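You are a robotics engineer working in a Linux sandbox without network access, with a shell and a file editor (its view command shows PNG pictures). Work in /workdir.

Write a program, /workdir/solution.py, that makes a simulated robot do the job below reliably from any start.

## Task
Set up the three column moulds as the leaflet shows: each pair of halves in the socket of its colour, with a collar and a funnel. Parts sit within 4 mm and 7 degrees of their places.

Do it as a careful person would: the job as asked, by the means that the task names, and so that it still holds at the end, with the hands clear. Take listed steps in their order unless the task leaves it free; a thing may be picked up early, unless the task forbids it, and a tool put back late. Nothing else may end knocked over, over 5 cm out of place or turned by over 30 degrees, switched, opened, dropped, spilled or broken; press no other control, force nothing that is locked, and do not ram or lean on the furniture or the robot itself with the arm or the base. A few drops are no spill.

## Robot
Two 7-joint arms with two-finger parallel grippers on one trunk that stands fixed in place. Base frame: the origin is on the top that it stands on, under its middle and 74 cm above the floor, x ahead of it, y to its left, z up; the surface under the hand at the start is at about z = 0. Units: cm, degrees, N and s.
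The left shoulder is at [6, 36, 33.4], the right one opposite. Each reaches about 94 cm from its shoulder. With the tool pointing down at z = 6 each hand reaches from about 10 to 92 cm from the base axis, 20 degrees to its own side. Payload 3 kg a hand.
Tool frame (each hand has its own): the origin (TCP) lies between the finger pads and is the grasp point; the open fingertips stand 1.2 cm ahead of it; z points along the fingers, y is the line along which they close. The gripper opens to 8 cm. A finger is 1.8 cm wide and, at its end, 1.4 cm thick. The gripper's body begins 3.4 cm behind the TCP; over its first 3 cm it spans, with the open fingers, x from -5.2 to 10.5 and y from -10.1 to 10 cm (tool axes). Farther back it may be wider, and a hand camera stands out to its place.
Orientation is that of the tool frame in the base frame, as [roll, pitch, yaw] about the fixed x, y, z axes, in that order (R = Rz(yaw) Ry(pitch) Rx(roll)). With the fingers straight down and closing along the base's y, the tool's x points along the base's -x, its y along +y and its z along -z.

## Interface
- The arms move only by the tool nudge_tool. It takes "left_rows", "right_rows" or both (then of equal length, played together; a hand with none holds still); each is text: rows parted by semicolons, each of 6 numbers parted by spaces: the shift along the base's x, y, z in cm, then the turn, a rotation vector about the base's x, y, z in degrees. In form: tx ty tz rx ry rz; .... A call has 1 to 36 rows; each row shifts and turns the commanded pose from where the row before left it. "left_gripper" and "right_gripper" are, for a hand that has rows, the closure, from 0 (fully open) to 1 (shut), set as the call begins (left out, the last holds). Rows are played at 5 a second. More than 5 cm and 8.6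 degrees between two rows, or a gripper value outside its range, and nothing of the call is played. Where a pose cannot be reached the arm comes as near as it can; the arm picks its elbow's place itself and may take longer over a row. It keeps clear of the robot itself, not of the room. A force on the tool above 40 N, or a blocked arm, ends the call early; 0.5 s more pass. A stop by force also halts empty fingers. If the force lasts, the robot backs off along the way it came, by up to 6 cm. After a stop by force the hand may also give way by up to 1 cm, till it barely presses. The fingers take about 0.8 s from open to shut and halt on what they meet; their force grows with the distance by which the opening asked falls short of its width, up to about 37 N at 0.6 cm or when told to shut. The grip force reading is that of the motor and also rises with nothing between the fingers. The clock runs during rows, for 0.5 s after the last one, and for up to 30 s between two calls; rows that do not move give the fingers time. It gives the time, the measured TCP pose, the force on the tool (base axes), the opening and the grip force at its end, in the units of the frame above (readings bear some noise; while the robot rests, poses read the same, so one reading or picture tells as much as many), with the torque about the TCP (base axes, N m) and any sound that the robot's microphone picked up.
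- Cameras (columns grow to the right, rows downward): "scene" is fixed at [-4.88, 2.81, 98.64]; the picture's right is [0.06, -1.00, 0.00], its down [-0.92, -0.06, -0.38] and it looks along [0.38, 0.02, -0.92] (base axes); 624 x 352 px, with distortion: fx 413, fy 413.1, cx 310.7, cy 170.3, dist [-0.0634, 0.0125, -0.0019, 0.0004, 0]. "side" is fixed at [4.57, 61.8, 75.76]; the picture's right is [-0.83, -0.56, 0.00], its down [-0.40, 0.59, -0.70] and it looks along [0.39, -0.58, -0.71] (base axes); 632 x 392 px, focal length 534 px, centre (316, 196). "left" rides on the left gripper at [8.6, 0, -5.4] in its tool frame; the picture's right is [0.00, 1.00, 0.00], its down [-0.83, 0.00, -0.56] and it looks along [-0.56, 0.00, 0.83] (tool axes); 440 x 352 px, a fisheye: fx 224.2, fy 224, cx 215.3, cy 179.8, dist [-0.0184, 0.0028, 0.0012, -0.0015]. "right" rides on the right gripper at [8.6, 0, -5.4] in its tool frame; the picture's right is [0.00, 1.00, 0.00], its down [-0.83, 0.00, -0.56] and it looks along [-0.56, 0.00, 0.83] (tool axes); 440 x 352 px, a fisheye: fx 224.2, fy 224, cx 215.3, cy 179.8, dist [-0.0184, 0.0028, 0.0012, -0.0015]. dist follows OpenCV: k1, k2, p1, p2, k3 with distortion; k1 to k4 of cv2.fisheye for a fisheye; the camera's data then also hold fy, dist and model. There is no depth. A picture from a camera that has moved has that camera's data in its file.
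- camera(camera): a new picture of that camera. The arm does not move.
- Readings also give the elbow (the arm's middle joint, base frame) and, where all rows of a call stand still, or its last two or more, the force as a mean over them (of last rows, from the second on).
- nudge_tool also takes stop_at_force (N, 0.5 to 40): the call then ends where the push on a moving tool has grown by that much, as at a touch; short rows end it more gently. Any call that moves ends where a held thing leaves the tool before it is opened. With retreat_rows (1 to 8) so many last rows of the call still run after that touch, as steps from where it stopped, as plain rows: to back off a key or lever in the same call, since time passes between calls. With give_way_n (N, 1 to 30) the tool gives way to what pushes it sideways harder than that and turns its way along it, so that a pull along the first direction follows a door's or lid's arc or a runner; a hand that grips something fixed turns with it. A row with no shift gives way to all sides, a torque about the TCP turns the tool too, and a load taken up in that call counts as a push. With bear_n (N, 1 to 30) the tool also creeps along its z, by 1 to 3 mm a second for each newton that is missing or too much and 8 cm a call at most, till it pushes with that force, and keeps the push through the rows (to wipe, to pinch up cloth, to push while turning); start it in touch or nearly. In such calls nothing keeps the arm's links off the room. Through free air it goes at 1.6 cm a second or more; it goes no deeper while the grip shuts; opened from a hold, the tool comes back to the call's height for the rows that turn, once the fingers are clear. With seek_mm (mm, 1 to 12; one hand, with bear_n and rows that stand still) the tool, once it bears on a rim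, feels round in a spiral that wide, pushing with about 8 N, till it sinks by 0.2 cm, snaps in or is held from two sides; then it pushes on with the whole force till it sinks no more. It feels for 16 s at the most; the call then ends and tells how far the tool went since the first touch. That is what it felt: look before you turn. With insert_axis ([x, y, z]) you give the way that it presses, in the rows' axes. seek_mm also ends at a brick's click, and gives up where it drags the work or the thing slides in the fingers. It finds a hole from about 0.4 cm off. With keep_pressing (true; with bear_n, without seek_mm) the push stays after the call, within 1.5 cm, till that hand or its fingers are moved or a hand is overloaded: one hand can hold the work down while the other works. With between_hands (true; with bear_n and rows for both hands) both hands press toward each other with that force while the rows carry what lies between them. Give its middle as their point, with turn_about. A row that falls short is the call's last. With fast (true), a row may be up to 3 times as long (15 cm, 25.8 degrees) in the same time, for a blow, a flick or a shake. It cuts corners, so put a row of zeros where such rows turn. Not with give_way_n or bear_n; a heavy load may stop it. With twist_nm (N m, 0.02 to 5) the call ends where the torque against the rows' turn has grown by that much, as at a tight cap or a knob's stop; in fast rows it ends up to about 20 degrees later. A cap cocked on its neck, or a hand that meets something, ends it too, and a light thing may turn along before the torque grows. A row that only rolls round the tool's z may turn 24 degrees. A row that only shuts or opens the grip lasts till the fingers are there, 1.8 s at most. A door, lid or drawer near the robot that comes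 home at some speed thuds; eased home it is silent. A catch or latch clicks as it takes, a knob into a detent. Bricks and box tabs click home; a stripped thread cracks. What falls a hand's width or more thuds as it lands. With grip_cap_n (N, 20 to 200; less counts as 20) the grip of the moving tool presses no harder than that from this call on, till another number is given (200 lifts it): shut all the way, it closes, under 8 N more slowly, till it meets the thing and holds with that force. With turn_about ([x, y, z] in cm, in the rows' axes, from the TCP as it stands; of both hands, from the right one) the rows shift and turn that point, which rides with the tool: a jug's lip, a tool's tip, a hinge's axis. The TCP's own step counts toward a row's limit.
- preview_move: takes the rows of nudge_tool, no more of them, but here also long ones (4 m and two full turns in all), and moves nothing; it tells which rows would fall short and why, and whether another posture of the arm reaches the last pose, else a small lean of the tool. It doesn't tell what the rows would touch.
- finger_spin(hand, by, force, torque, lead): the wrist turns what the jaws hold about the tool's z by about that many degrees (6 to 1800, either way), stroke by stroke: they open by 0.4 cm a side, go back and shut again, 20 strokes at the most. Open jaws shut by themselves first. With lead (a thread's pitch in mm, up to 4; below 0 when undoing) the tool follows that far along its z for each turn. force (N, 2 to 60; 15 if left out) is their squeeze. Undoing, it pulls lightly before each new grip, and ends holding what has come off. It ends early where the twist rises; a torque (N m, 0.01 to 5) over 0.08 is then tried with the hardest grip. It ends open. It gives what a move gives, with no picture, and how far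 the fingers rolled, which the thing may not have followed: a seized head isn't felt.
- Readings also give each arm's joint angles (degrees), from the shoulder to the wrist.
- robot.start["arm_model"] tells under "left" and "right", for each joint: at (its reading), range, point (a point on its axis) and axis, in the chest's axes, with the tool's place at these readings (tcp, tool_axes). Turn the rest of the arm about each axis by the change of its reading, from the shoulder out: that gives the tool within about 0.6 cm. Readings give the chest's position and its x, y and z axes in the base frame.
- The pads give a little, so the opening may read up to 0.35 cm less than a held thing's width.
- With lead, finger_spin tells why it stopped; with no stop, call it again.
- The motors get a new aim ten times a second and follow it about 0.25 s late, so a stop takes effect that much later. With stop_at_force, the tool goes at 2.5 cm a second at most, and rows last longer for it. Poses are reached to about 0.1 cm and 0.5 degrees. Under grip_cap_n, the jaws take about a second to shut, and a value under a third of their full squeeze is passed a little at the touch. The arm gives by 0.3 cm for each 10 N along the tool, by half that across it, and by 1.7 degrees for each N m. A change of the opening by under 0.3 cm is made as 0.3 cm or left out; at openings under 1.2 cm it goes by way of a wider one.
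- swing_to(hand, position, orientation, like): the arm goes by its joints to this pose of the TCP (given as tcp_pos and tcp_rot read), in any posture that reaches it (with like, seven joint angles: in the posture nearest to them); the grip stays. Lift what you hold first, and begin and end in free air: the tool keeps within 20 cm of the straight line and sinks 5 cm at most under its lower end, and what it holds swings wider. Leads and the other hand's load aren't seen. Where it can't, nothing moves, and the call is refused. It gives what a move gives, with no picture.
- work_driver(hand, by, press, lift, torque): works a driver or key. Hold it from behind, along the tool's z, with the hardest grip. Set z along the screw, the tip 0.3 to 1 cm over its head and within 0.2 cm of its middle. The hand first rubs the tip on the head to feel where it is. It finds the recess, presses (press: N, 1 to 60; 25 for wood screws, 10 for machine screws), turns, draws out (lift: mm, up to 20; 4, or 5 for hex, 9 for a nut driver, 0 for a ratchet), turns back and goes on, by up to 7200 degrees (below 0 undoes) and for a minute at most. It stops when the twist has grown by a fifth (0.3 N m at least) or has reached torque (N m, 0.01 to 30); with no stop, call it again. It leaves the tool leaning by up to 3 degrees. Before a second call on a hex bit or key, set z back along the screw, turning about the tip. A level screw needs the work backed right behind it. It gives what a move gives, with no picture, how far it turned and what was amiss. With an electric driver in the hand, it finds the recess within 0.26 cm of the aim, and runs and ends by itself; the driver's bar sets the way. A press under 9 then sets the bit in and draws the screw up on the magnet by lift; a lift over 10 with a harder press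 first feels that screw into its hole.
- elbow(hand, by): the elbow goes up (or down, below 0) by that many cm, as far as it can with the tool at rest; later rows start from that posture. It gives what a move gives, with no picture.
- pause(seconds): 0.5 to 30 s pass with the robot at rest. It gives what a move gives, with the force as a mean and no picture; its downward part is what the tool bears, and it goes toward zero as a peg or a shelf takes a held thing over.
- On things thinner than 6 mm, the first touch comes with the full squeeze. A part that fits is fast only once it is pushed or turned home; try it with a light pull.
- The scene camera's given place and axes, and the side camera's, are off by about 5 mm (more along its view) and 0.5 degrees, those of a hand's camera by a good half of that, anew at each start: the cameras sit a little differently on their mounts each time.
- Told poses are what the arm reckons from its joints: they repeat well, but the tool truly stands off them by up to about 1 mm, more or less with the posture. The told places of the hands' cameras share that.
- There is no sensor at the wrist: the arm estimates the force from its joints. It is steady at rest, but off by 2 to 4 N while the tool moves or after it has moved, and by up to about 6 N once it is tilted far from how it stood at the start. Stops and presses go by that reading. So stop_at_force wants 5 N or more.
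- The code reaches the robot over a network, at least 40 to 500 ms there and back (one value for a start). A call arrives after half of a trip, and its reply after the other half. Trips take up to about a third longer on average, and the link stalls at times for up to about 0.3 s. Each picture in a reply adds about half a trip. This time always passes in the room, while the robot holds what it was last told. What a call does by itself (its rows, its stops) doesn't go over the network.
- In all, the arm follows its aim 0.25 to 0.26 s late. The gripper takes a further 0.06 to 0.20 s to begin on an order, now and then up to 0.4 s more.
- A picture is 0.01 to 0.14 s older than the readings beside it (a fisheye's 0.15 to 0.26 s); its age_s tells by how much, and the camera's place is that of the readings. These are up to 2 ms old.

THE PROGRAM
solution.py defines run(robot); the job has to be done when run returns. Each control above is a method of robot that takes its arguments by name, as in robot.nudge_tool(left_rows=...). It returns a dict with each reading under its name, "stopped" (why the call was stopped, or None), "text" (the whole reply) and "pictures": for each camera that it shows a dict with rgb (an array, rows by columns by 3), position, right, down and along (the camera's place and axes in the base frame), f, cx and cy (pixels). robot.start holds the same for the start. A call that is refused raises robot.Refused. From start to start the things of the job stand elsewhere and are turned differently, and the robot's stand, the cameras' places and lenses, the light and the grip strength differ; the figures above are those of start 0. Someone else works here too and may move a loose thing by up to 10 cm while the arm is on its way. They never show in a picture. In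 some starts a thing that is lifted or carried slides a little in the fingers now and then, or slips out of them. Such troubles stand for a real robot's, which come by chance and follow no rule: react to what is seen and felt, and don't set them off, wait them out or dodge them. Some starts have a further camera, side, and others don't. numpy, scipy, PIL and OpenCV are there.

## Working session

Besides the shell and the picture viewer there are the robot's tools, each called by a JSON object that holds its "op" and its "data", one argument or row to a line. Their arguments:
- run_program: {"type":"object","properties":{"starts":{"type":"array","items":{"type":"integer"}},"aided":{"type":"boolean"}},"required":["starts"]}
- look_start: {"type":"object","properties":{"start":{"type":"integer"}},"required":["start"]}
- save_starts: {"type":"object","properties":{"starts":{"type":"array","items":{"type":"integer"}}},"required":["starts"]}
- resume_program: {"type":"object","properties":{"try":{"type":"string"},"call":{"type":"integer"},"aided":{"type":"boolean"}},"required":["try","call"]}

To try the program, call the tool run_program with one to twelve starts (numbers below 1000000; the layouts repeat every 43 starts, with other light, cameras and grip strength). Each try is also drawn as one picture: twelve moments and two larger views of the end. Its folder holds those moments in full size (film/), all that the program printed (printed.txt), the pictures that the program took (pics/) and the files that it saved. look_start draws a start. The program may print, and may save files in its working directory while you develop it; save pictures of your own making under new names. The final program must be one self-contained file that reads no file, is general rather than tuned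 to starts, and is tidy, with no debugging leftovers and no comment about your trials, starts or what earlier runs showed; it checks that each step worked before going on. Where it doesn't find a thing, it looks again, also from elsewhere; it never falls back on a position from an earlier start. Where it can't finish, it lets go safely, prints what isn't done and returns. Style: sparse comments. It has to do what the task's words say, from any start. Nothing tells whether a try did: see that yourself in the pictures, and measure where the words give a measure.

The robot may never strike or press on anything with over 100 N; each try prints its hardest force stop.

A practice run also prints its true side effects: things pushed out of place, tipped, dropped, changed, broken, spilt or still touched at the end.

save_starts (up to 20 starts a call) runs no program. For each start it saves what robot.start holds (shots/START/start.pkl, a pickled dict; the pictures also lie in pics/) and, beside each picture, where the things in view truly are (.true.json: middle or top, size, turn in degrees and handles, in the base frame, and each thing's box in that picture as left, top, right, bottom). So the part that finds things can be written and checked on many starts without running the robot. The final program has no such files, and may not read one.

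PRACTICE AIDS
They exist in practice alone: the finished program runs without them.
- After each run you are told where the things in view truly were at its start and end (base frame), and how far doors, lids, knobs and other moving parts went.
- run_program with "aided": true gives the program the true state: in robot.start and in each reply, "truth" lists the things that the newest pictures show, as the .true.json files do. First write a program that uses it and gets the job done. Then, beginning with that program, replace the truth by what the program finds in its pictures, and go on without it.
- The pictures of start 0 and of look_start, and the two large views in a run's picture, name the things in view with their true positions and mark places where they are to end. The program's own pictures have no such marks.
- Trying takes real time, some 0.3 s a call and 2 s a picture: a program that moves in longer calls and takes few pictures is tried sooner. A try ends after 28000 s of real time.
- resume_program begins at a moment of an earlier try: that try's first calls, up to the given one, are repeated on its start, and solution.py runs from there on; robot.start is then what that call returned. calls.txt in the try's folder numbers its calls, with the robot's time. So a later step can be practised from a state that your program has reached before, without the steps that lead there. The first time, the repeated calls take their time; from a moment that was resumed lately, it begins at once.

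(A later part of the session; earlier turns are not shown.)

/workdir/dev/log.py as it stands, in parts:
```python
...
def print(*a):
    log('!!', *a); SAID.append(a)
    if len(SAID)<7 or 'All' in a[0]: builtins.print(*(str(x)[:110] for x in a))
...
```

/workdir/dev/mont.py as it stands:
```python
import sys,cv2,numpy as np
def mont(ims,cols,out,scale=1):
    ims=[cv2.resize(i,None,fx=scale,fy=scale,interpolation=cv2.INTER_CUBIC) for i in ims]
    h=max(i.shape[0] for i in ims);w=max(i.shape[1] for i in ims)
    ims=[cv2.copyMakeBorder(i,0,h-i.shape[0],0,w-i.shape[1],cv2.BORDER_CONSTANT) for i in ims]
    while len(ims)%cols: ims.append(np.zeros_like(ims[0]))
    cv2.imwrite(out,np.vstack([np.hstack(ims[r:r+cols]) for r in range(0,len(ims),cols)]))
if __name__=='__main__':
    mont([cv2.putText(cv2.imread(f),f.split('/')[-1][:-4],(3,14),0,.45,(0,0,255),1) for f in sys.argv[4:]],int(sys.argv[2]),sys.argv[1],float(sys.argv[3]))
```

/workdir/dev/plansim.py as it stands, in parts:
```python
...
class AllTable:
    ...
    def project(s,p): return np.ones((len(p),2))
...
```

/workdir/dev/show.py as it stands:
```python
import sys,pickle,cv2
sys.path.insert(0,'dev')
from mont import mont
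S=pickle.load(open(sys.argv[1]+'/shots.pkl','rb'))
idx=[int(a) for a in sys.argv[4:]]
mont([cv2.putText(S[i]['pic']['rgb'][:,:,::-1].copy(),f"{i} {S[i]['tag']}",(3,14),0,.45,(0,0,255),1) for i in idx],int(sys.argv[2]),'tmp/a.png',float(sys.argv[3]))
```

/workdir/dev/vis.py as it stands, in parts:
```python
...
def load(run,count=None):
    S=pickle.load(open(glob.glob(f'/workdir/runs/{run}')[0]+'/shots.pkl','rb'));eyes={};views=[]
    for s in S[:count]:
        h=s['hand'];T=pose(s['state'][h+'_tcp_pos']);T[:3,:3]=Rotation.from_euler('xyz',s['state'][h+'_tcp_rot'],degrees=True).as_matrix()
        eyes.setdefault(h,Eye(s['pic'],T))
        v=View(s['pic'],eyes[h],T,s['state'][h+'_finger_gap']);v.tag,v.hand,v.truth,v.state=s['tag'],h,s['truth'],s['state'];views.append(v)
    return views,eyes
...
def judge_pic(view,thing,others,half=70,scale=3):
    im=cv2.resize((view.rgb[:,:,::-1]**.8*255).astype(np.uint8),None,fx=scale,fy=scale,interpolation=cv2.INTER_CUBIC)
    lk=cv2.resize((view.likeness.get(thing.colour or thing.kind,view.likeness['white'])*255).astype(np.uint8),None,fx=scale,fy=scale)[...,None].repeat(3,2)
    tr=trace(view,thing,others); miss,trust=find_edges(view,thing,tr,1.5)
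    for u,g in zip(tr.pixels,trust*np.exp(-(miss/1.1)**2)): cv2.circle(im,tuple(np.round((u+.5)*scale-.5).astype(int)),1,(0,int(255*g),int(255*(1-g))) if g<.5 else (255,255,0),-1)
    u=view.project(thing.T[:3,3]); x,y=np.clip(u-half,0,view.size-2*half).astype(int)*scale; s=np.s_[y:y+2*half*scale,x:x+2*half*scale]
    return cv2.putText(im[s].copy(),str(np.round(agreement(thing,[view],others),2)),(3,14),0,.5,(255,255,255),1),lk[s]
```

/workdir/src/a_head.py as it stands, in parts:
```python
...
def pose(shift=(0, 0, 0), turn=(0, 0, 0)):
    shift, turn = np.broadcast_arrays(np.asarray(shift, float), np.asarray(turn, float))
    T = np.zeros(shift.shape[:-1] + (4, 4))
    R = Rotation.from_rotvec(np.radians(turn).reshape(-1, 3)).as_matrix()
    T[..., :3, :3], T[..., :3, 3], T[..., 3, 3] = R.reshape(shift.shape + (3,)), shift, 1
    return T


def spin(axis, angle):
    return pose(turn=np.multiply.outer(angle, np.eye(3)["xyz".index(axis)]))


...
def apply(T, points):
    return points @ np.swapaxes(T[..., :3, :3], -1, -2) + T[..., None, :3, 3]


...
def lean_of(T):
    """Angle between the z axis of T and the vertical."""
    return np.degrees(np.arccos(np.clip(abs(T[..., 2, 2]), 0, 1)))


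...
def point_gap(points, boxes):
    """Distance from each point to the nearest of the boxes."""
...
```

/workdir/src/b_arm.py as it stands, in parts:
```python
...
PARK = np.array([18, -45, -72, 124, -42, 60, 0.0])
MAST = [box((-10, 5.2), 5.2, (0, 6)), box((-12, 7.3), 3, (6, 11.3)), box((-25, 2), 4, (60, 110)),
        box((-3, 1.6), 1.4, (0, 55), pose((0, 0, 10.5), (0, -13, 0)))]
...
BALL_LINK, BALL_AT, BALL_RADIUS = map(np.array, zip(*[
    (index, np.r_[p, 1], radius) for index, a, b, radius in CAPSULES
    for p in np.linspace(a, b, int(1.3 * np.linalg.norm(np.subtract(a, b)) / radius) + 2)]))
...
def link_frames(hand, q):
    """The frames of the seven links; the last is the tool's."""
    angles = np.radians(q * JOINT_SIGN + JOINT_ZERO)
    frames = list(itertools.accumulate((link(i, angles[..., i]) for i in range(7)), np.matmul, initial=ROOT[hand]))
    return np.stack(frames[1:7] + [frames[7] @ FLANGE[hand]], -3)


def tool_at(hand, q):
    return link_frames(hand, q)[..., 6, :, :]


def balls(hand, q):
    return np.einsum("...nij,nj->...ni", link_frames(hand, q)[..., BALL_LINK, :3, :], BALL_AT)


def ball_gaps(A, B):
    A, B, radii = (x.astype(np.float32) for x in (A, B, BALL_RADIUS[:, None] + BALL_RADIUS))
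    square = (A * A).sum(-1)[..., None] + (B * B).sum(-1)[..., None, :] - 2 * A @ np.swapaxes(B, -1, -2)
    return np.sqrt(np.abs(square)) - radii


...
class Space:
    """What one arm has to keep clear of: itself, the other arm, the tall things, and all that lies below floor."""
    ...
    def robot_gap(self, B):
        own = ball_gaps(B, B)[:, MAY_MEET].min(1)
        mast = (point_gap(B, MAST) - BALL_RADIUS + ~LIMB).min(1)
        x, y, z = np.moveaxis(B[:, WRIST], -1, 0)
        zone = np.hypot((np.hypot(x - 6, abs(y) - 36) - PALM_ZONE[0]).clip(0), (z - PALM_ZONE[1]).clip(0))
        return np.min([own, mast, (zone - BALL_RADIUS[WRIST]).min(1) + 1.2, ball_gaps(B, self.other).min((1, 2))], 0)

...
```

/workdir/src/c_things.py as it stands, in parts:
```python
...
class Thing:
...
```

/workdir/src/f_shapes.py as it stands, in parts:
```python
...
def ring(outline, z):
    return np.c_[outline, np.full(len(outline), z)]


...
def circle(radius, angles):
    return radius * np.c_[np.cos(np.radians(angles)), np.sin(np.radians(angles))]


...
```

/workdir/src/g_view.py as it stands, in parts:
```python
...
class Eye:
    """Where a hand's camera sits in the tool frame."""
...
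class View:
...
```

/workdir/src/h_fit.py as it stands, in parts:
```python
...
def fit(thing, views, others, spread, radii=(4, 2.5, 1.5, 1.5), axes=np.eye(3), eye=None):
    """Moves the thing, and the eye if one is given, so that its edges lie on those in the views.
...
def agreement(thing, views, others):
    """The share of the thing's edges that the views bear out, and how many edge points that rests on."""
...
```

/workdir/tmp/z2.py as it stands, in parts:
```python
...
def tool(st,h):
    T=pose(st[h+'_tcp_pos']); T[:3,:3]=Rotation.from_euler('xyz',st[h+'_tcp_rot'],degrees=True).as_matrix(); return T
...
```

View /workdir/tmp/a.png

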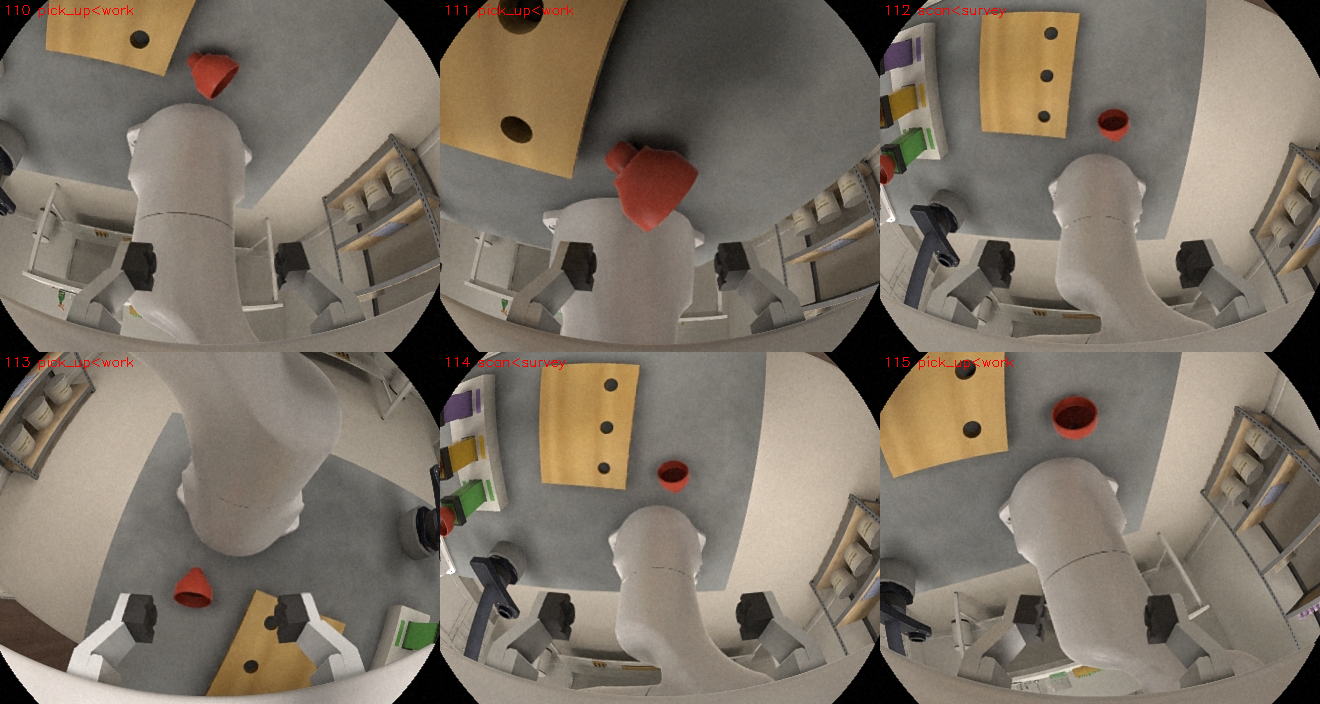

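```bash
cd /workdir; awk '/^PICK/{buf=""} {buf=buf"\n"$0} /does not go/{print buf; exit}' runs/022_start141/log.txt | grep -E "PICK|GOAL|feel|grip|held|aim|shot" | cut -c1-170 | sed 's/stopped in row/ROW/; s/(.* hand): the force on the tool chang[ed]*//' | head -44
```

```text
PICK ('funnel', 'purple') left funnel [ 18.21 -38.64   1.63] yaw 12.4 tilt 63.2 s0.75  w 4.65 at [0.  0.  1.7] lean 40.0 23.0 0.3s
  grip 5.7 [19.72, -38.45, 20.81] F[0.5, 1.7, 1.1] gap 5.69 margin 33  0.1
  shot 143 pick_up<work t1461.9 left [19.72, -38.45, 20.81] gap 5.69
  shot 144 pick_up<work t1465.2 left [20.11, -38.38, 7.95] gap 5.69
  feel [19.81, -38.45, 2.67] F[0.2, 0.2, 0.0] gap 5.69 margin 34  left [-0.02  0.02 -0.01]
  grip 0 [19.82, -38.45, 2.69] F[0.2, 0.3, 0.1] gap 4.52 margin 34  22.5
  shot 145 look_at_load<g t1475.6 left [19.78, -38.45, 20.82] gap 4.52
    held funnel [ 18.1  -38.85  20.18] yaw -2.1 tilt 71.6 s0.70  grasp [-0.07  0.06  1.85] ERR [-0.3  -0.05  0.28] y0.0 true tilt 63
GOAL purple [36.33 -2.52 13.21] tilt 0.0 lean 48.0 0.0s
  shot 146 look_at_load<g t1481.9 left [36.3, -2.62, 22.22] gap 4.52
    held funnel [36.32 -2.52 20.36] yaw 114.8 tilt 0.3 s0.60  grasp [-0.07  0.06  1.86] ERR [ 0.12 -0.22 -0.14] y0.0 true tilt 9
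    aim [array([ 8.53,  0.02, 13.2 ]), array([ 8.53,  0.02, 13.2 ])]
  feel [36.21, -2.74, 18.84] F[0.9, -0.1, 0.4] gap 4.52 margin 66  left [ 0.05  0.05 -0.03]
  shot 147 look_at_load<g t1486.3 left [36.2, -2.75, 18.85] gap 4.52
    held funnel [36.22 -2.65 16.99] yaw 114.8 tilt 0.4 s0.62  grasp [-0.07  0.06  1.86] ERR [ 0.12 -0.25 -0.11] y0.0 true tilt 9
    aim [array([ 8.53,  0.02, 13.2 ]), array([ 8.53,  0.02, 13.2 ])]
  feel [36.2, -2.66, 16.9] F[1.0, -0.8, 1.6] gap 4.52 margin 67  left [ 0.06 -0.02  0.01]
  shot 148 look_at_load<g t1489.5 left [36.2, -2.66, 16.91] gap 4.52
    held funnel [36.24 -2.58 15.05] yaw 114.3 tilt 0.4 s0.67  grasp [-0.07  0.06  1.86] ERR [ 0.14 -0.28 -0.15] y0.0 true tilt 8
    aim [array([ 8.53,  0.02, 13.2 ]), array([ 8.53,  0.02, 13.2 ])]
  feel [36.33, -2.78, 16.08] F[0.9, -0.7, 2.2] gap 4.52 margin 66 ROW 9   left [-0.07  0.11 -1.62]
  shot 149 look_at_load<g t1494.8 left [36.22, -2.62, 17.48] gap 4.52
    held funnel [36.24 -2.52 15.62] yaw 114.8 tilt 0.3 s0.65  grasp [-0.07  0.06  1.86] ERR [ 0.14 -0.22 -0.18] y0.0 true tilt 9
    aim [array([ 8.53,  0.02, 13.2 ]), array([ 8.53,  0.02, 13.2 ])]
  feel [36.33, -2.7, 17.0] F[0.7, 0.3, 0.9] gap 4.52 margin 67  left [-0.06  0.02 -0.08]
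  shot 150 look_at_load<g t1497.3 left [36.33, -2.71, 17.02] gap 4.52
    held funnel [36.37 -2.63 15.16] yaw 114.8 tilt 0.5 s0.68  grasp [-0.07  0.06  1.86] ERR [ 0.17 -0.23 -0.14] y0.0 true tilt 8
    aim [array([ 8.53,  0.02, 13.2 ]), array([ 8.53,  0.02, 13.2 ])]
  feel [36.27, -2.7, 16.09] F[1.3, -0.7, 0.7] gap 4.52 margin 66 ROW 11  left [ 0.    0.01 -1.62]
  shot 151 look_at_load<g t1502.9 left [36.19, -2.6, 17.51] gap 4.52
    held funnel [36.21 -2.52 15.65] yaw 114.7 tilt 0.4 s0.68  grasp [-0.07  0.06  1.86] ERR [ 0.21 -0.32 -0.15] y0.0 true tilt 9
    aim [array([ 8.53,  0.02, 13.2 ]), array([ 8.53,  0.02, 13.2 ])]
  feel [36.32, -2.59, 16.88] F[1.0, -1.3, 1.1] gap 4.52 margin 66  left [-0.03  0.02  0.04]
  shot 152 look_at_load<g t1505.5 left [36.31, -2.59, 16.9] gap 4.52
    held funnel [36.35 -2.49 15.04] yaw 114.8 tilt 0.3 s0.67  grasp [-0.07  0.06  1.86] ERR [ 0.15 -0.29 -0.16] y0.0 true tilt 10
    aim [array([ 8.53,  0.02, 13.2 ]), array([ 8.53,  0.02, 13.2 ])]
  feel [36.28, -2.64, 16.09] F[0.7, 0.6, 1.4] gap 4.52 margin 66 ROW 11  left [-0.02  0.08 -1.62]
  shot 153 look_at_load<g t1511.3 left [36.27, -2.46, 17.5] gap 4.52
    held funnel [36.29 -2.38 15.64] yaw 114.6 tilt 0.4 s0.67  grasp [-0.07  0.06  1.86] ERR [ 0.19 -0.28 -0.16] y0.0 true tilt 10
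    aim [array([ 8.53,  0.02, 13.2 ]), array([ 8.53,  0.02, 13.2 ])]
  feel [36.2, -2.84, 16.9] F[1.6, -1.1, 1.1] gap 4.52 margin 66  left [0.07 0.03 0.02]
  shot 154 look_at_load<g t1513.9 left [36.26, -2.83, 16.94] gap 4.52
    held funnel [36.3  -2.73 15.08] yaw 114.7 tilt 0.4 s0.66  grasp [-0.07  0.06  1.86] ERR [ 0.2  -0.33 -0.22] y0.0 true tilt 10
    aim [array([ 8.53,  0.02, 13.2 ]), array([ 8.53,  0.02, 13.2 ])]
```

```bash
cd /workdir; grep -E "^PICK|^GOAL|^!!|MOVE FAILED|FAILED" runs/022_start133/log.txt | cut -c1-250 | tail -n +16
```

```text
!! Setback: the collar is not where it was
    follow 3 FAILED collar [ 33.49 -14.92   2.4 ] yaw 90.0 tilt 0.0 s0.06  ERR [ 6.59 -0.02 -0.  ] y0.0 true tilt 0
PICK ('collar', 'yellow') right collar [ 40.15 -18.24   2.4 ] yaw -92.5 tilt 0.0 s0.80  w 4.3 at [0.  0.  1.1] lean 0.0 0.0 0.9s
GOAL yellow [27.77  3.85 11.21] tilt 0.0 lean 0.0 0.0s
PICK ('collar', 'purple') left collar [ 26.91 -14.92   2.4 ] yaw 90.1 tilt 0.0 s0.81  w 4.3 at [0.  0.  1.1] lean 0.0 0.0 2.7s
GOAL purple [20.71  8.58 11.21] tilt 0.0 lean 1.0 0.0s
PICK ('funnel', 'green') left funnel [ 33.51 -22.17   2.6 ] yaw 4.0 tilt 0.0 s0.53  w 4.65 at [0.  0.  1.7] lean 0.0 0.0 0.1s
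GOAL green [34.89 -0.89 13.21] tilt 0.0 lean 0.0 0.0s
PICK ('funnel', 'yellow') left funnel [ 43.51 -27.8    2.25] yaw 8.4 tilt 0.0 s0.63  w 4.65 at [0.  0.  1.7] lean 0.0 0.0 0.1s
GOAL yellow [27.89  3.84 13.21] tilt 0.0 lean 0.0 0.1s
PICK ('funnel', 'purple') left funnel [ 26.37 -30.33   1.76] yaw -69.2 tilt 64.5 s0.80  w 4.65 at [0.  0.  1.7] lean 50.0 15.0 0.9s
  MOVE FAILED [26.0, -31.96, 12.49] F[1.0, 0.7, 1.1] gap 5.72 margin 33  (array([ 0.02,  0.02, -4.7 ]), array([-0.22, -0.01, -0.09])) [  44.2   65.6   54.8   66.6  -54.1   86.6 -162.4] time_s: 853.8
!! Setback: the left hand did not get there: it fell short
PICK ('funnel', 'purple') left funnel [ 26.51 -30.33   1.76] yaw -72.1 tilt 64.5 s0.81  w 4.65 at [0.  0.  1.7] lean 50.0 15.0 0.6s
  MOVE FAILED [25.86, -31.96, 13.2] F[-0.7, 0.8, 0.5] gap 5.7 margin 34  (array([ 0.  ,  0.01, -5.38]), array([ 0.  ,  0.15, -0.03])) [ 46.8  62.9  50.5  66.5 -51.5  86.4  17.5] time_s: 886.3
!! Setback: the left hand did not get there: it fell short
PICK ('funnel', 'purple') left funnel [ 26.5  -30.32   1.79] yaw -62.0 tilt 64.3 s0.83  w 4.65 at [0.  0.  1.7] lean 50.0 17.0 0.7s
  MOVE FAILED [25.76, -31.99, 13.22] F[-0.7, 1.2, 1.1] gap 5.7 margin 31  (array([-0.01,  0.02, -5.33]), array([-0.27,  0.1 ,  0.36])) [  42.2   68.3   61.4   67.2  -62.1   90.2 -159. ] time_s: 923.1
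!! Setback: the left hand did not get there: it fell short
PICK ('funnel', 'purple') left funnel [ 26.49 -30.34   1.86] yaw -59.3 tilt 64.5 s0.81  w 4.65 at [0.  0.  1.7] lean 50.0 17.0 0.8s
  MOVE FAILED [25.47, -32.12, 13.95] F[-0.9, 1.9, 0.6] gap 5.7 margin 26  (array([-0.09,  0.03, -5.85]), array([-0.08, -1.  ,  0.75])) [ 41.9  73.3  69.7  64.6 -71.4  97.5  24.3] time_s: 957.9
!! Setback: the left hand did not get there: it fell short
PICK ('funnel', 'purple') left funnel [ 26.48 -30.33   1.83] yaw -50.8 tilt 64.4 s0.80  w 4.65 at [0.  0.  1.7] lean 50.0 19.0 0.8s
GOAL purple [20.81  8.56 13.21] tilt 0.0 lean 51.0 0.2s
    follow 1 FAILED stand [27.88  3.84  0.01] yaw 146.3 tilt 0.0 s0.00  ERR [ 0.08 -0.06  0.  ] y0.3 true tilt 0
!! Setback: the purple socket is not as it was
GOAL purple [20.72  8.53 13.21] tilt 0.0 lean 51.0 0.1s
    follow 1 FAILED stand [27.78  3.79  0.01] yaw 146.2 tilt 0.0 s0.00  ERR [-0.02 -0.11  0.  ] y0.2 true tilt 0
!! Setback: the purple socket is not as it was
GOAL None [38.   14.    1.85] tilt 64.0 lean 13.0 18.0s
PICK ('funnel', 'yellow') left funnel [27.78  3.87 12.85] yaw -7.8 tilt 5.1 s0.63  w 4.65 at [0.  0.  1.7] lean 0.0 5.0 0.1s
PICK ('funnel', 'purple') left funnel [37.96 14.15  1.81] yaw 57.9 tilt 61.4 s0.78  w 4.65 at [0.  0.  1.7] lean 30.0 31.0 0.5s
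GOAL purple [20.73  8.55 13.2 ] tilt 0.0 lean 32.0 0.2s
!! All three moulds are set up.
```

```bash
cd /workdir; grep -A12 -m1 "MOVE FAILED" runs/022_start133/log.txt | cut -c1-200 | head -16; grep -B3 "FAILED stand" runs/022_start133/log.txt | cut -c1-150; grep -n "853\.\|850\.\|849\." runs/022_start133/calls.txt | cut -c1-400
```

```text
  MOVE FAILED [26.0, -31.96, 12.49] F[1.0, 0.7, 1.1] gap 5.72 margin 33  (array([ 0.02,  0.02, -4.7 ]), array([-0.22, -0.01, -0.09])) [  44.2   65.6   54.8   66.6  -54.1   86.6 -162.4] time_s: 853.8
left_tcp_pos: [26.0, -31.96, 12.49]
left_tcp_rot: [-173.2, 13.7, -78.4]
left_ft_force: [1.0, 0.7, 1.1]
left_moment: [0.02, 0.06, 0.06]
left_finger_gap: 5.72
left_grasp_force: 0.1
left_joint angles: [44.2, 65.6, 54.8, 66.6, -54.1, 86.6, -162.4]
left_elbow: [23.41, 9.7, 42.09]
left hand 
!! Setback: the left hand did not get there: it fell short
state 25
  grip 8 [24.5, -34.58, 29.98] F[-0.7, 1.2, 0.2] gap 8.01 margin 9  0.1
GOAL purple [20.81  8.56 13.21] tilt 0.0 lean 51.0 0.2s
  shot 134 look_at_load<g t1018.7 left [20.94, 8.62, 24.71] gap 4.38
    held funnel [20.84  8.57 22.92] yaw 86.5 tilt 0.4 s0.50  grasp [ 0.05 -0.11  1.79] ERR [-0.06  0.07 -0.08] y0.0 true tilt 3
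    follow 1 FAILED stand [27.88  3.84  0.01] yaw 146.3 tilt 0.0 s0.00  ERR [ 0.08 -0.06  0.  ] y0.3 true tilt 0
--
  HOP OFF [ -13.3   55.5  102.9  141.   -55.2  122.2 -177.5] [ -23.34   32.89  108.11  143.62  -47.41  105.21 -189.49]
  shot 139 look_at_load<g t1061.3 left [20.88, 8.53, 24.66] gap 4.38
    held funnel [20.74  8.48 22.87] yaw 86.2 tilt 0.2 s0.50  grasp [ 0.06 -0.13  1.79] ERR [-0.06  0.08 -0.13] y0.0 true tilt 2
    follow 1 FAILED stand [27.78  3.79  0.01] yaw 146.2 tilt 0.0 s0.00  ERR [-0.02 -0.11  0.  ] y0.2 true tilt 0
485:485 850.0 s nudge_tool
488:488 853.8 s nudge_tool
```

```bash
cd /workdir; python - <<'E'
import pickle
S=pickle.load(open('runs/022_start133/states.pkl','rb'))
print(S[25]['state'])
E
python dev/show.py runs/022_start133 2 1.1 134 139; cp tmp/a.png tmp/b.png; python dev/show.py runs/022_start141 2 1.1 145 148; python -c "
import cv2,numpy as np
cv2.imwrite('tmp/a.png',np.vstack([cv2.imread('tmp/b.png'),cv2.imread('tmp/a.png')]))"; ls runs/022_start133/ runs/022_start133/film; sed -n 484,490p runs/022_start133/calls.txt
```

```text
{'stopped': None, 'time_s': 853.8, 'left_tcp_pos': [26.0, -31.96, 12.49], 'left_tcp_rot': [-173.2, 13.7, -78.4], 'left_ft_force': [1.0, 0.7, 1.1], 'left_moment': [0.02, 0.06, 0.06], 'left_finger_gap': 5.72, 'left_grasp_force': 0.1, 'left_joint angles': [44.2, 65.6, 54.8, 66.6, -54.1, 86.6, -162.4], 'left_elbow': [23.41, 9.7, 42.09], 'left hand out of reach, approached as far as the arm can': "row 6 (row 6: the arm would meet the robot's body; short by 2.2 cm and 0.0 degrees)", 'right_tcp_pos': [29.15, -85.37, 38.12], 'right_tcp_rot': [178.6, 17.8, 143.6], 'right_ft_force': [1.0, -0.4, -0.1], 'right_moment': [0.26, 0.11, 0.08], 'right_finger_gap': 5.24, 'right_grasp_force': 0.0, 'right_joint angles': [17.4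, -44.2, -71.8, 124.3, -41.2, 59.2, -0.7], 'right_elbow': [-10.91, -49.49, 57.81], "left joints allow a turn about the tool's z of": [50.0, -260.0], 'chest position': [0.01, -0.01, 33.41], 'chest axes': [[1.0, 0.0, 0.0], [0.0, 1.0, 0.0], [0.0, 0.0, 1.0]]}
runs/022_start133/:
calls.txt
film
film.png
log.txt
pics
printed.txt
shots.pkl
solution.py
states.pkl

runs/022_start133/film:
00_0s.png
01_38s.png
02_79s.png
03_118s.png
04_201s.png
05_279s.png
06_436s.png
07_606s.png
08_788s.png
09_925s.png
10_1083s.png
11_1213s.png
484 848.5 s swing_to
485 850.0 s nudge_tool
486 851.3 s pause
487 851.6 s camera
488 853.8 s nudge_tool
489 855.5 s nudge_tool
490 857.0 s swing_to
```

View /workdir/tmp/a.png

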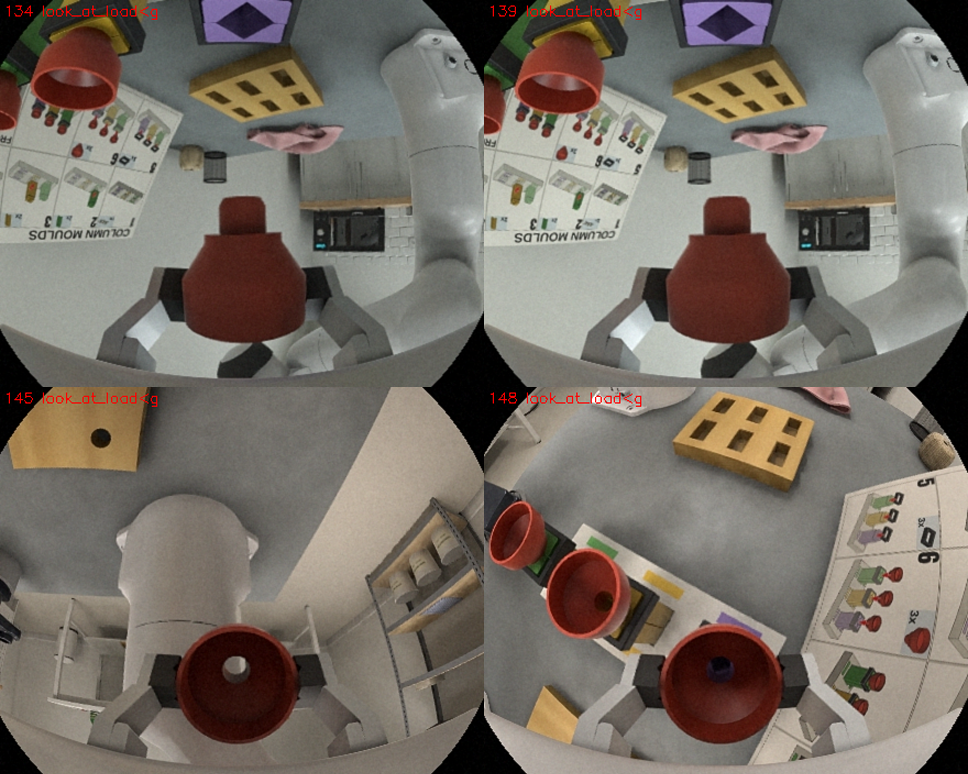

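```bash
cd /workdir; cat > tmp/t2.py <<'E'
import sys; exec(open('dev/vis.py').read())
S=pickle.load(open('runs/022_start133/states.pkl','rb'))
for s in S:
    k=[k for k in s['state'] if 'reach' in k]
    if k:
        q=np.array(s['state']['left_joint angles']); print(s['state'][k[0]]); B=balls('left',q); O=balls('right',np.array(s['state']['right_joint angles']))
        print(q,'tool',tool_at('left',q)[:3,3],'frames',link_frames('left',q)[[3,4,5],:3,3].round(1).tolist())
        g=ball_gaps(B,O); i,j=np.unravel_index(g.argmin(),g.shape); print('  other',g.min(),BALL_LINK[i],B[i],BALL_LINK[j],O[j])
        m=point_gap(B,MAST)-BALL_RADIUS; print('  mast',m.min(),B[m.argmin()])
        sp=Space('left',PARK,[],5); print('  gap',sp.robot_gap(B[None]))
E
python tmp/t2.py; grep -A30 '^def funnel_mesh\|"funnel"' src/f_shapes.py | head -60
```

```text
row 6 (row 6: the arm would meet the robot's body; short by 2.2 cm and 0.0 degrees)
[  44.2   65.6   54.8   66.6  -54.1   86.6 -162.4] tool [ 25.97 -31.96  12.51] frames [[23.3, 9.7, 42.1], [25.5, -28.8, 34.8], [25.5, -28.8, 34.8]]
  other 2.194666 4 [ 17.56 -27.78  34.45] 0 [  5.1  -33.11  33.4 ]
  mast 16.718354590050485 [19.48  8.67 46.59]
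  gap [2.23]
row 5 (row 5: the arm would meet the robot's body; short by 1.0 cm and 0.0 degrees)
[ 46.8  62.9  50.5  66.5 -51.5  86.4  17.5] tool [ 25.92 -31.93  13.2 ] frames [[22.3, 9.4, 43.1], [24.6, -29.1, 35.5], [24.6, -29.1, 35.5]]
  other 1.293849 4 [ 16.65 -28.07  34.86] 0 [  5.1  -33.11  33.4 ]
  mast 15.133039230892923 [18.03  8.32 47.25]
  gap [1.33]
row 5 (row 5: the arm would meet the robot's body; short by 0.8 cm and 0.0 degrees)
[  42.2   68.3   61.4   67.2  -62.1   90.2 -159. ] tool [ 25.73 -31.99  13.15] frames [[24.0, 9.9, 41.4], [24.7, -28.9, 35.4], [24.7, -28.9, 35.4]]
  other 1.7073917 4 [ 16.83 -27.43  34.83] 0 [  3.97 -29.51  33.4 ]
  mast 17.84997619720016 [20.59  9.11 46.31]
  gap [1.75]
row 5 (row 5: the arm would meet the robot's body; short by 1.4 cm and 0.0 degrees)
[ 41.9  73.3  69.7  64.6 -71.4  97.5  24.3] tool [ 25.46 -32.12  13.97] frames [[24.0, 9.5, 39.7], [23.8, -29.6, 36.3], [23.8, -29.6, 36.3]]
  other 0.89072895 4 [ 16.05 -27.95  35.51] 0 [  5.1  -33.11  33.4 ]
  mast 19.135625770596008 [21.38  9.01 45.13]
  gap [0.92]
def funnel_mesh():
    return mesh(loft([ring(circle(r, np.arange(0, 360, 15)), z) for r, z in FUNNEL_PROFILE], 0.4))


def stand_mesh():
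    marks = [rectangle(2.425, 2.025, (x, 0)) for x in SOCKET_X.values()]
    marks += [rectangle(2.2, 0.55, (x, y)) for x in SOCKET_X.values() for y in (-3.65, 3.65)]
    return mesh(block(13, 5, 0, STAND_TOP, 0.8), *(marking(outline, STAND_TOP, 0.8) for outline in marks))


def leaflet_mesh():
    quads, normals, samples = block(21, 0.05, 0, 30, 2)
    R = LEAFLET_FACE[:3, :3].T
    samples = samples @ R
    samples[:, 0] += LEAFLET_FACE[:3, 3]
    return mesh((apply(LEAFLET_FACE, quads), normals @ R, samples))


MESHES = {
    ("half", "green"): half_mesh(circle(1.04, np.linspace(180, 0, 9))),
    ("half", "yellow"): half_mesh([(-1.12, 0), (-0.56, 0.96), (0.56, 0.96), (1.12, 0)]),
    ("half", "purple"): half_mesh([(-1.38, 0), (0, 1.38), (1.38, 0)]),
    ("collar", None): collar_mesh(), ("funnel", None): funnel_mesh(), ("stand", None): stand_mesh(),
    ("rack", None): mesh(block(7.5, 8.5, 0, 2.8, 0.8)), ("tray", None): mesh(block(7.5, 10, 0, 1.6, 0.8)),
    ("leaflet", None): leaflet_mesh(),
}
CUBE = mesh(block(1, 1, -1, 1, 9))


def mesh_heights(part, T):
    heights = apply(T, MESHES[part.kind, part.colour].quads)[..., 2]
    return heights.min(), heights.max()
```

```bash
cd /workdir; cat src/f_shapes.py; ls tmp/*.py | tr '\n' ' '
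```

```text
# ---------------------------------------------------------------- what the things look like

# Sample points along the edges, with their directions and the normals of the two faces that meet there.
Edges = namedtuple("Edges", "points tangents first second")
Mesh = namedtuple("Mesh", "quads edges skin skin_normals radius")


def ring(outline, z):
    return np.c_[outline, np.full(len(outline), z)]


def rectangle(x, y, at=(0, 0)):
    return np.array([(-x, -y), (x, -y), (x, y), (-x, y)]) + at


def loft(rings, spacing):
    """Quads between anticlockwise rings that run up the outside, and samples of their edges."""
    V = np.array(rings, float)
    W = np.roll(V, -1, 1)
    quads = np.stack([V[:-1], W[:-1], W[1:], V[1:]], 2)
    N = unit(np.cross(W[1:] - V[:-1], V[1:] - W[:-1]))
    samples = []
    for edges in ((V[1:-1], W[1:-1], N[:-1], N[1:]), (V[:-1], V[1:], np.roll(N, 1, 1), N)):
        for a, b, first, second in zip(*(e.reshape(-1, 3) for e in edges)):
            length = np.linalg.norm(b - a)
            count = max(round(length / spacing), 1)
            if length > 0.15 and first @ second < 0.9995:
                samples += [(a + (b - a) * (i + 0.5) / count, unit(b - a), first, second) for i in range(count)]
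    return quads.reshape(-1, 4, 3), N.reshape(-1, 3), np.array(samples)


def marking(outline, z, spacing):
    """The edges of something that shows on a level face."""
    samples = loft([ring(outline, z - 0.1), ring(outline, z), ring(outline * 0 + outline.mean(0), z)], spacing)[2]
    samples[:, 2] = 0
    return np.zeros((0, 4, 3)), np.zeros((0, 3)), samples


def mesh(*pieces):
    """Joins the pieces, and spreads points evenly over their skin."""
    quads, normals, samples = map(np.concatenate, zip(*pieces))
    area = np.cumsum(np.linalg.norm(np.cross(quads[:, 2] - quads[:, 0], quads[:, 3] - quads[:, 1]), axis=1))
    faces = np.searchsorted(area, np.linspace(0, area[-1], 402)[1:-1])
    u, v = np.random.default_rng(0).uniform(0.15, 0.85, (2, len(faces), 1))
    a, b, c, d = np.swapaxes(quads[faces], 0, 1)
    skin = (a + u * (b - a)) * (1 - v) + (d + u * (c - d)) * v
    return Mesh(quads, Edges(*np.swapaxes(samples, 0, 1)), skin, normals[faces], np.linalg.norm(quads, axis=-1).max())


def block(x, y, low, high, spacing):
    return loft([ring(rectangle(0, 0), low), ring(rectangle(x, y), low), ring(rectangle(x, y), high),
                 ring(rectangle(0, 0), high)], spacing)


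def half_mesh(groove):
    def section(x, back, front=None):
        face = np.array([(-x, 0), *groove, (x, 0)]) - (0, 0.9)
        rear = np.c_[face[::-1, 0], np.full(len(face), back)]
        if front is not None:
            face[:, 1] = front
        return np.vstack([face, rear])

    body, neck, seam = section(2.2, 0.9), section(2, 0.7), section(1.9, 0.62, 0.62)
    return mesh(loft([ring(seam, -5.5), ring(body, -5.5), ring(body, 3.7), ring(neck, 3.7), ring(neck, 5.5),
                      ring(seam, 5.5)], 0.4))


def circle(radius, angles):
    return radius * np.c_[np.cos(np.radians(angles)), np.sin(np.radians(angles))]


def collar_mesh():
    profile = ((0, 0), (0, -0.8), (0.41, -0.8), (0.41, 0.8), (0, 0.8), (0, 0))
    return mesh(loft([ring(rectangle(2.12 + out, 1.72 + out), z) for out, z in profile], 0.35))


FUNNEL_PROFILE = ((0.5, -1.5), (0.5, -2.25), (0.68, -2.25), (0.87, -1), (1.39, -1), (2.28, 0.6), (2.35, 2.25),
                  (2.15, 2.25), (2.1, 0.82), (0.55, -1), (0.5, -1.5))


def funnel_mesh():
    return mesh(loft([ring(circle(r, np.arange(0, 360, 15)), z) for r, z in FUNNEL_PROFILE], 0.4))


def stand_mesh():
    marks = [rectangle(2.425, 2.025, (x, 0)) for x in SOCKET_X.values()]
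    marks += [rectangle(2.2, 0.55, (x, y)) for x in SOCKET_X.values() for y in (-3.65, 3.65)]
    return mesh(block(13, 5, 0, STAND_TOP, 0.8), *(marking(outline, STAND_TOP, 0.8) for outline in marks))


def leaflet_mesh():
    quads, normals, samples = block(21, 0.05, 0, 30, 2)
    R = LEAFLET_FACE[:3, :3].T
    samples = samples @ R
    samples[:, 0] += LEAFLET_FACE[:3, 3]
    return mesh((apply(LEAFLET_FACE, quads), normals @ R, samples))


MESHES = {
    ("half", "green"): half_mesh(circle(1.04, np.linspace(180, 0, 9))),
    ("half", "yellow"): half_mesh([(-1.12, 0), (-0.56, 0.96), (0.56, 0.96), (1.12, 0)]),
    ("half", "purple"): half_mesh([(-1.38, 0), (0, 1.38), (1.38, 0)]),
    ("collar", None): collar_mesh(), ("funnel", None): funnel_mesh(), ("stand", None): stand_mesh(),
    ("rack", None): mesh(block(7.5, 8.5, 0, 2.8, 0.8)), ("tray", None): mesh(block(7.5, 10, 0, 1.6, 0.8)),
    ("leaflet", None): leaflet_mesh(),
}
CUBE = mesh(block(1, 1, -1, 1, 9))


def mesh_heights(part, T):
    heights = apply(T, MESHES[part.kind, part.colour].quads)[..., 2]
    return heights.min(), heights.max()
tmp/c1.py tmp/c2.py tmp/c3.py tmp/col.py tmp/col2.py tmp/col3.py tmp/d1.py tmp/d_plan_old.py tmp/e1.py tmp/j1.py tmp/k.py tmp/k2.py tmp/k3.py tmp/k4.py tmp/lim.py tmp/lim0.py tmp/lim2.py tmp/lim3.py tmp/lim4.py tmp/m1.py tmp/mc.py tmp/mcv.py tmp/mem.py tmp/p1.py tmp/p10.py tmp/p2.py tmp/p3.py tmp/p4.py tmp/p5.py tmp/p6.py tmp/p7.py tmp/p8.py tmp/p9.py tmp/pr.py tmp/prof.py tmp/q1.py tmp/q2.py tmp/q3.py tmp/st.py tmp/sticky.py tmp/t1.py tmp/t2.py tmp/t3.py tmp/t4.py tmp/t5.py tmp/t6.py tmp/t7.py tmp/t8.py tmp/z1.py tmp/z2.py 
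```

```bash
cd /workdir; cat > tmp/t3.py <<'E'
import sys; exec(open('dev/vis.py').read())
run='022_start141'
SS=pickle.load(open(f'runs/{run}/states.pkl','rb')); S=[s for s in SS if s['name']=='choose_goal' and s['shot']==146][0]
P=pickle.load(open(f'runs/{run}/shots.pkl','rb'))
def view(i):
    s=P[i]; h=s['hand'];T=pose(s['state'][h+'_tcp_pos']);T[:3,:3]=Rotation.from_euler('xyz',s['state'][h+'_tcp_rot'],degrees=True).as_matrix()
    e=Eye(s['pic'],T); e.T=S['eyes'][h]; return View(s['pic'],e,T,s['state'][h+'_finger_gap'])
ims=[]
for i in (145,148):
    v=view(i); part=Thing('funnel',None,None); tool=S['load'][2][1]
    for sw in range(-14,15,2):
        part.T=v.tool@spin('y',sw)@np.linalg.inv(tool)
        fit(part,[v],[],(.5,.06,.5,.6,.1,.6),(6,4,3,2,1.5),v.tool[:3,:3])
        print(i,sw,round(lean_of(part.T)),np.round(agreement(part,[v],[]),2),part.T[:3,3])
        if sw in(-8,0,8): ims.append(judge_pic(v,part,[],70,3)[0])
    print([(t['centre'],t['tilt']) for t in P[i]['truth'] if 'funnel'==t['name'][-6:]])
mont(ims,3,'tmp/a.png',1)
E
python tmp/t3.py
```

```text
145 -14 86 [ 0.67 53.2 ] [ 17.94 -38.85  20.57]
145 -12 84 [ 0.67 53.2 ] [ 17.94 -38.86  20.51]
145 -10 82 [ 0.67 53.2 ] [ 17.95 -38.86  20.45]
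145 -8 80 [ 0.67 53.2 ] [ 17.96 -38.87  20.4 ]
145 -6 78 [ 0.68 53.2 ] [ 17.98 -38.87  20.34]
145 -4 76 [ 0.69 53.2 ] [ 18.01 -38.87  20.29]
145 -2 74 [ 0.7 55.2] [ 18.05 -38.87  20.23]
145 0 72 [ 0.7 55.2] [ 18.09 -38.86  20.18]
145 2 70 [ 0.7 58.2] [ 18.15 -38.86  20.12]
145 4 68 [ 0.68 58.2 ] [ 18.22 -38.85  20.07]
145 6 66 [ 0.65 56.6 ] [ 18.31 -38.82  20.03]
145 8 64 [ 0.61 59.55] [ 18.38 -38.82  19.98]
145 10 62 [ 0.57 62.94] [ 18.41 -38.81  19.94]
145 12 60 [ 0.5 65.8] [ 18.45 -38.81  19.91]
145 14 58 [ 0.47 63.4 ] [ 18.45 -38.8   19.9 ]
[([18.4, -38.8, 19.9], 63), ([27.9, -1.9, 13.2], 0), ([19.4, -1.1, 13.2], 0)]
148 -14 14 [ 0.66 53.2 ] [36.42 -2.96 15.06]
148 -12 12 [ 0.66 53.2 ] [36.39 -2.91 15.03]
148 -10 10 [ 0.65 53.2 ] [36.37 -2.86 15.01]
148 -8 8 [ 0.65 53.2 ] [36.35 -2.81 15.  ]
148 -6 6 [ 0.65 53.2 ] [36.32 -2.75 15.01]
148 -4 4 [ 0.65 53.2 ] [36.3  -2.7  15.02]
148 -2 2 [ 0.67 55.2 ] [36.27 -2.64 15.04]
148 0 0 [ 0.68 54.2 ] [36.24 -2.58 15.06]
148 2 2 [ 0.68 56.2 ] [36.22 -2.52 15.1 ]
148 4 4 [ 0.66 56.2 ] [36.19 -2.45 15.13]
148 6 6 [ 0.64 56.6 ] [36.15 -2.39 15.2 ]
148 8 8 [ 0.59 59.55] [36.12 -2.32 15.27]
148 10 10 [ 0.54 62.95] [36.1  -2.28 15.31]
148 12 12 [ 0.48 65.8 ] [36.09 -2.24 15.34]
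148 14 14 [ 0.47 66.  ] [36.09 -2.2  15.41]
[([36.1, -2.3, 15.2], 8), ([27.9, -1.9, 13.2], 0), ([19.4, -1.1, 13.2], 0)]
```

View /workdir/tmp/a.png

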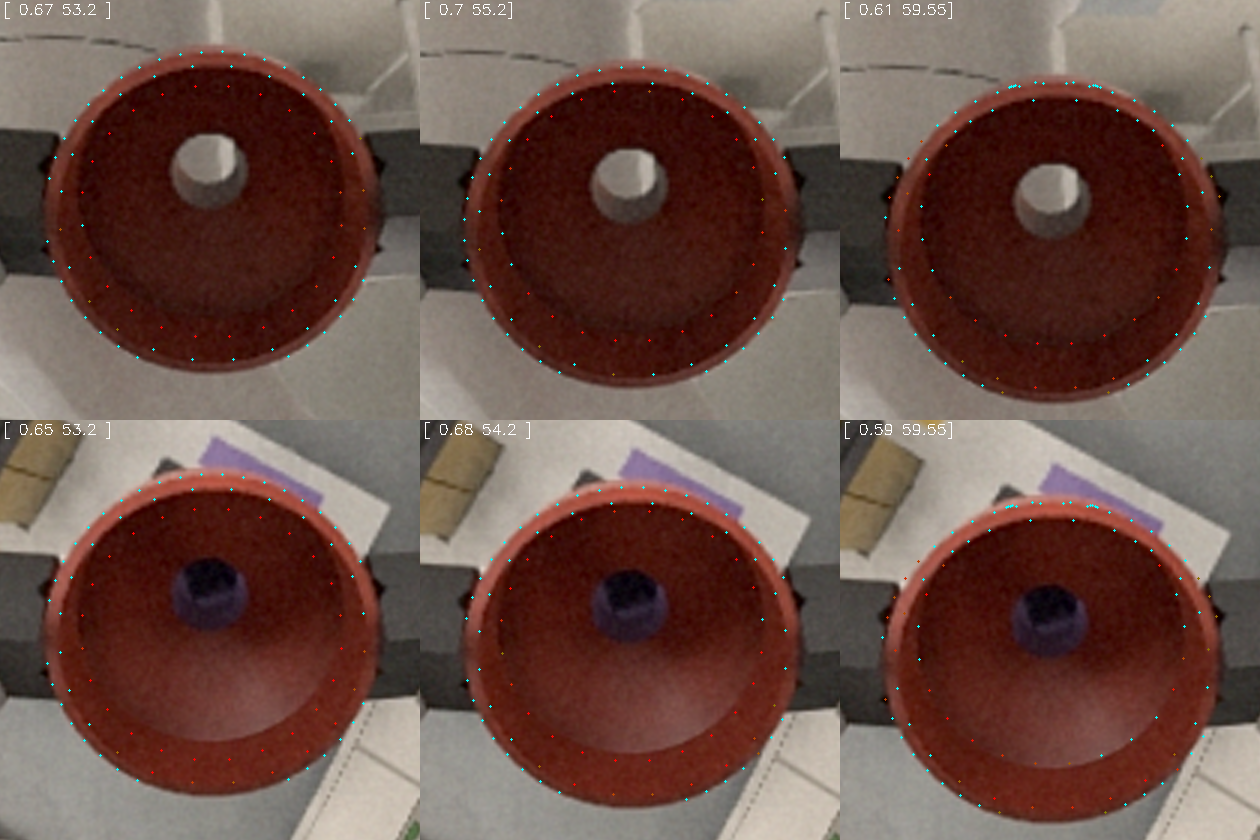

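```bash
cd /workdir; cat > tmp/t4.py <<'E'
exec(open('tmp/t3.py').read().split('ims=[]')[0])
ims=[]
for i in (145,148):
    v=view(i); part=Thing('funnel',None,None); tool=S['load'][2][1]
    part.T=v.tool@spin('y',8.5)@np.linalg.inv(tool)
    fit(part,[v],[],(.5,.06,.5,.6,.1,.6),(6,4,3,2,1.5),v.tool[:3,:3])
    print(part.T[:3,3],np.linalg.solve(part.T,v.camera)[:3,3])
    sc=5; im=cv2.resize((v.rgb[:,:,::-1]**.6*255).astype(np.uint8),None,fx=sc,fy=sc,interpolation=cv2.INTER_CUBIC)
    for (r,z),c in (((2.35,2.25),(255,0,0)),((2.15,2.25),(255,255,0)),((2.1,.82),(0,255,0)),((.72,-1),(0,255,255)),((2.28,.6),(255,0,255))):
        for u in v.project(apply(part.T,ring(circle(r,np.arange(0,360,10)),z))): cv2.circle(im,tuple(np.round((u+.5)*sc-.5).astype(int)),2,c,-1)
    x,y=(v.project(part.T[:3,3])-(65,55)).astype(int)*sc; ims.append(im[y:y+130*sc,x:x+130*sc])
mont(ims,2,'tmp/a.png',1)
E
python tmp/t4.py
```

```text
[ 18.39 -38.81  19.96] [ 2.97  0.04 10.95]
[36.12 -2.31 15.28] [ 2.97  0.04 10.94]
```

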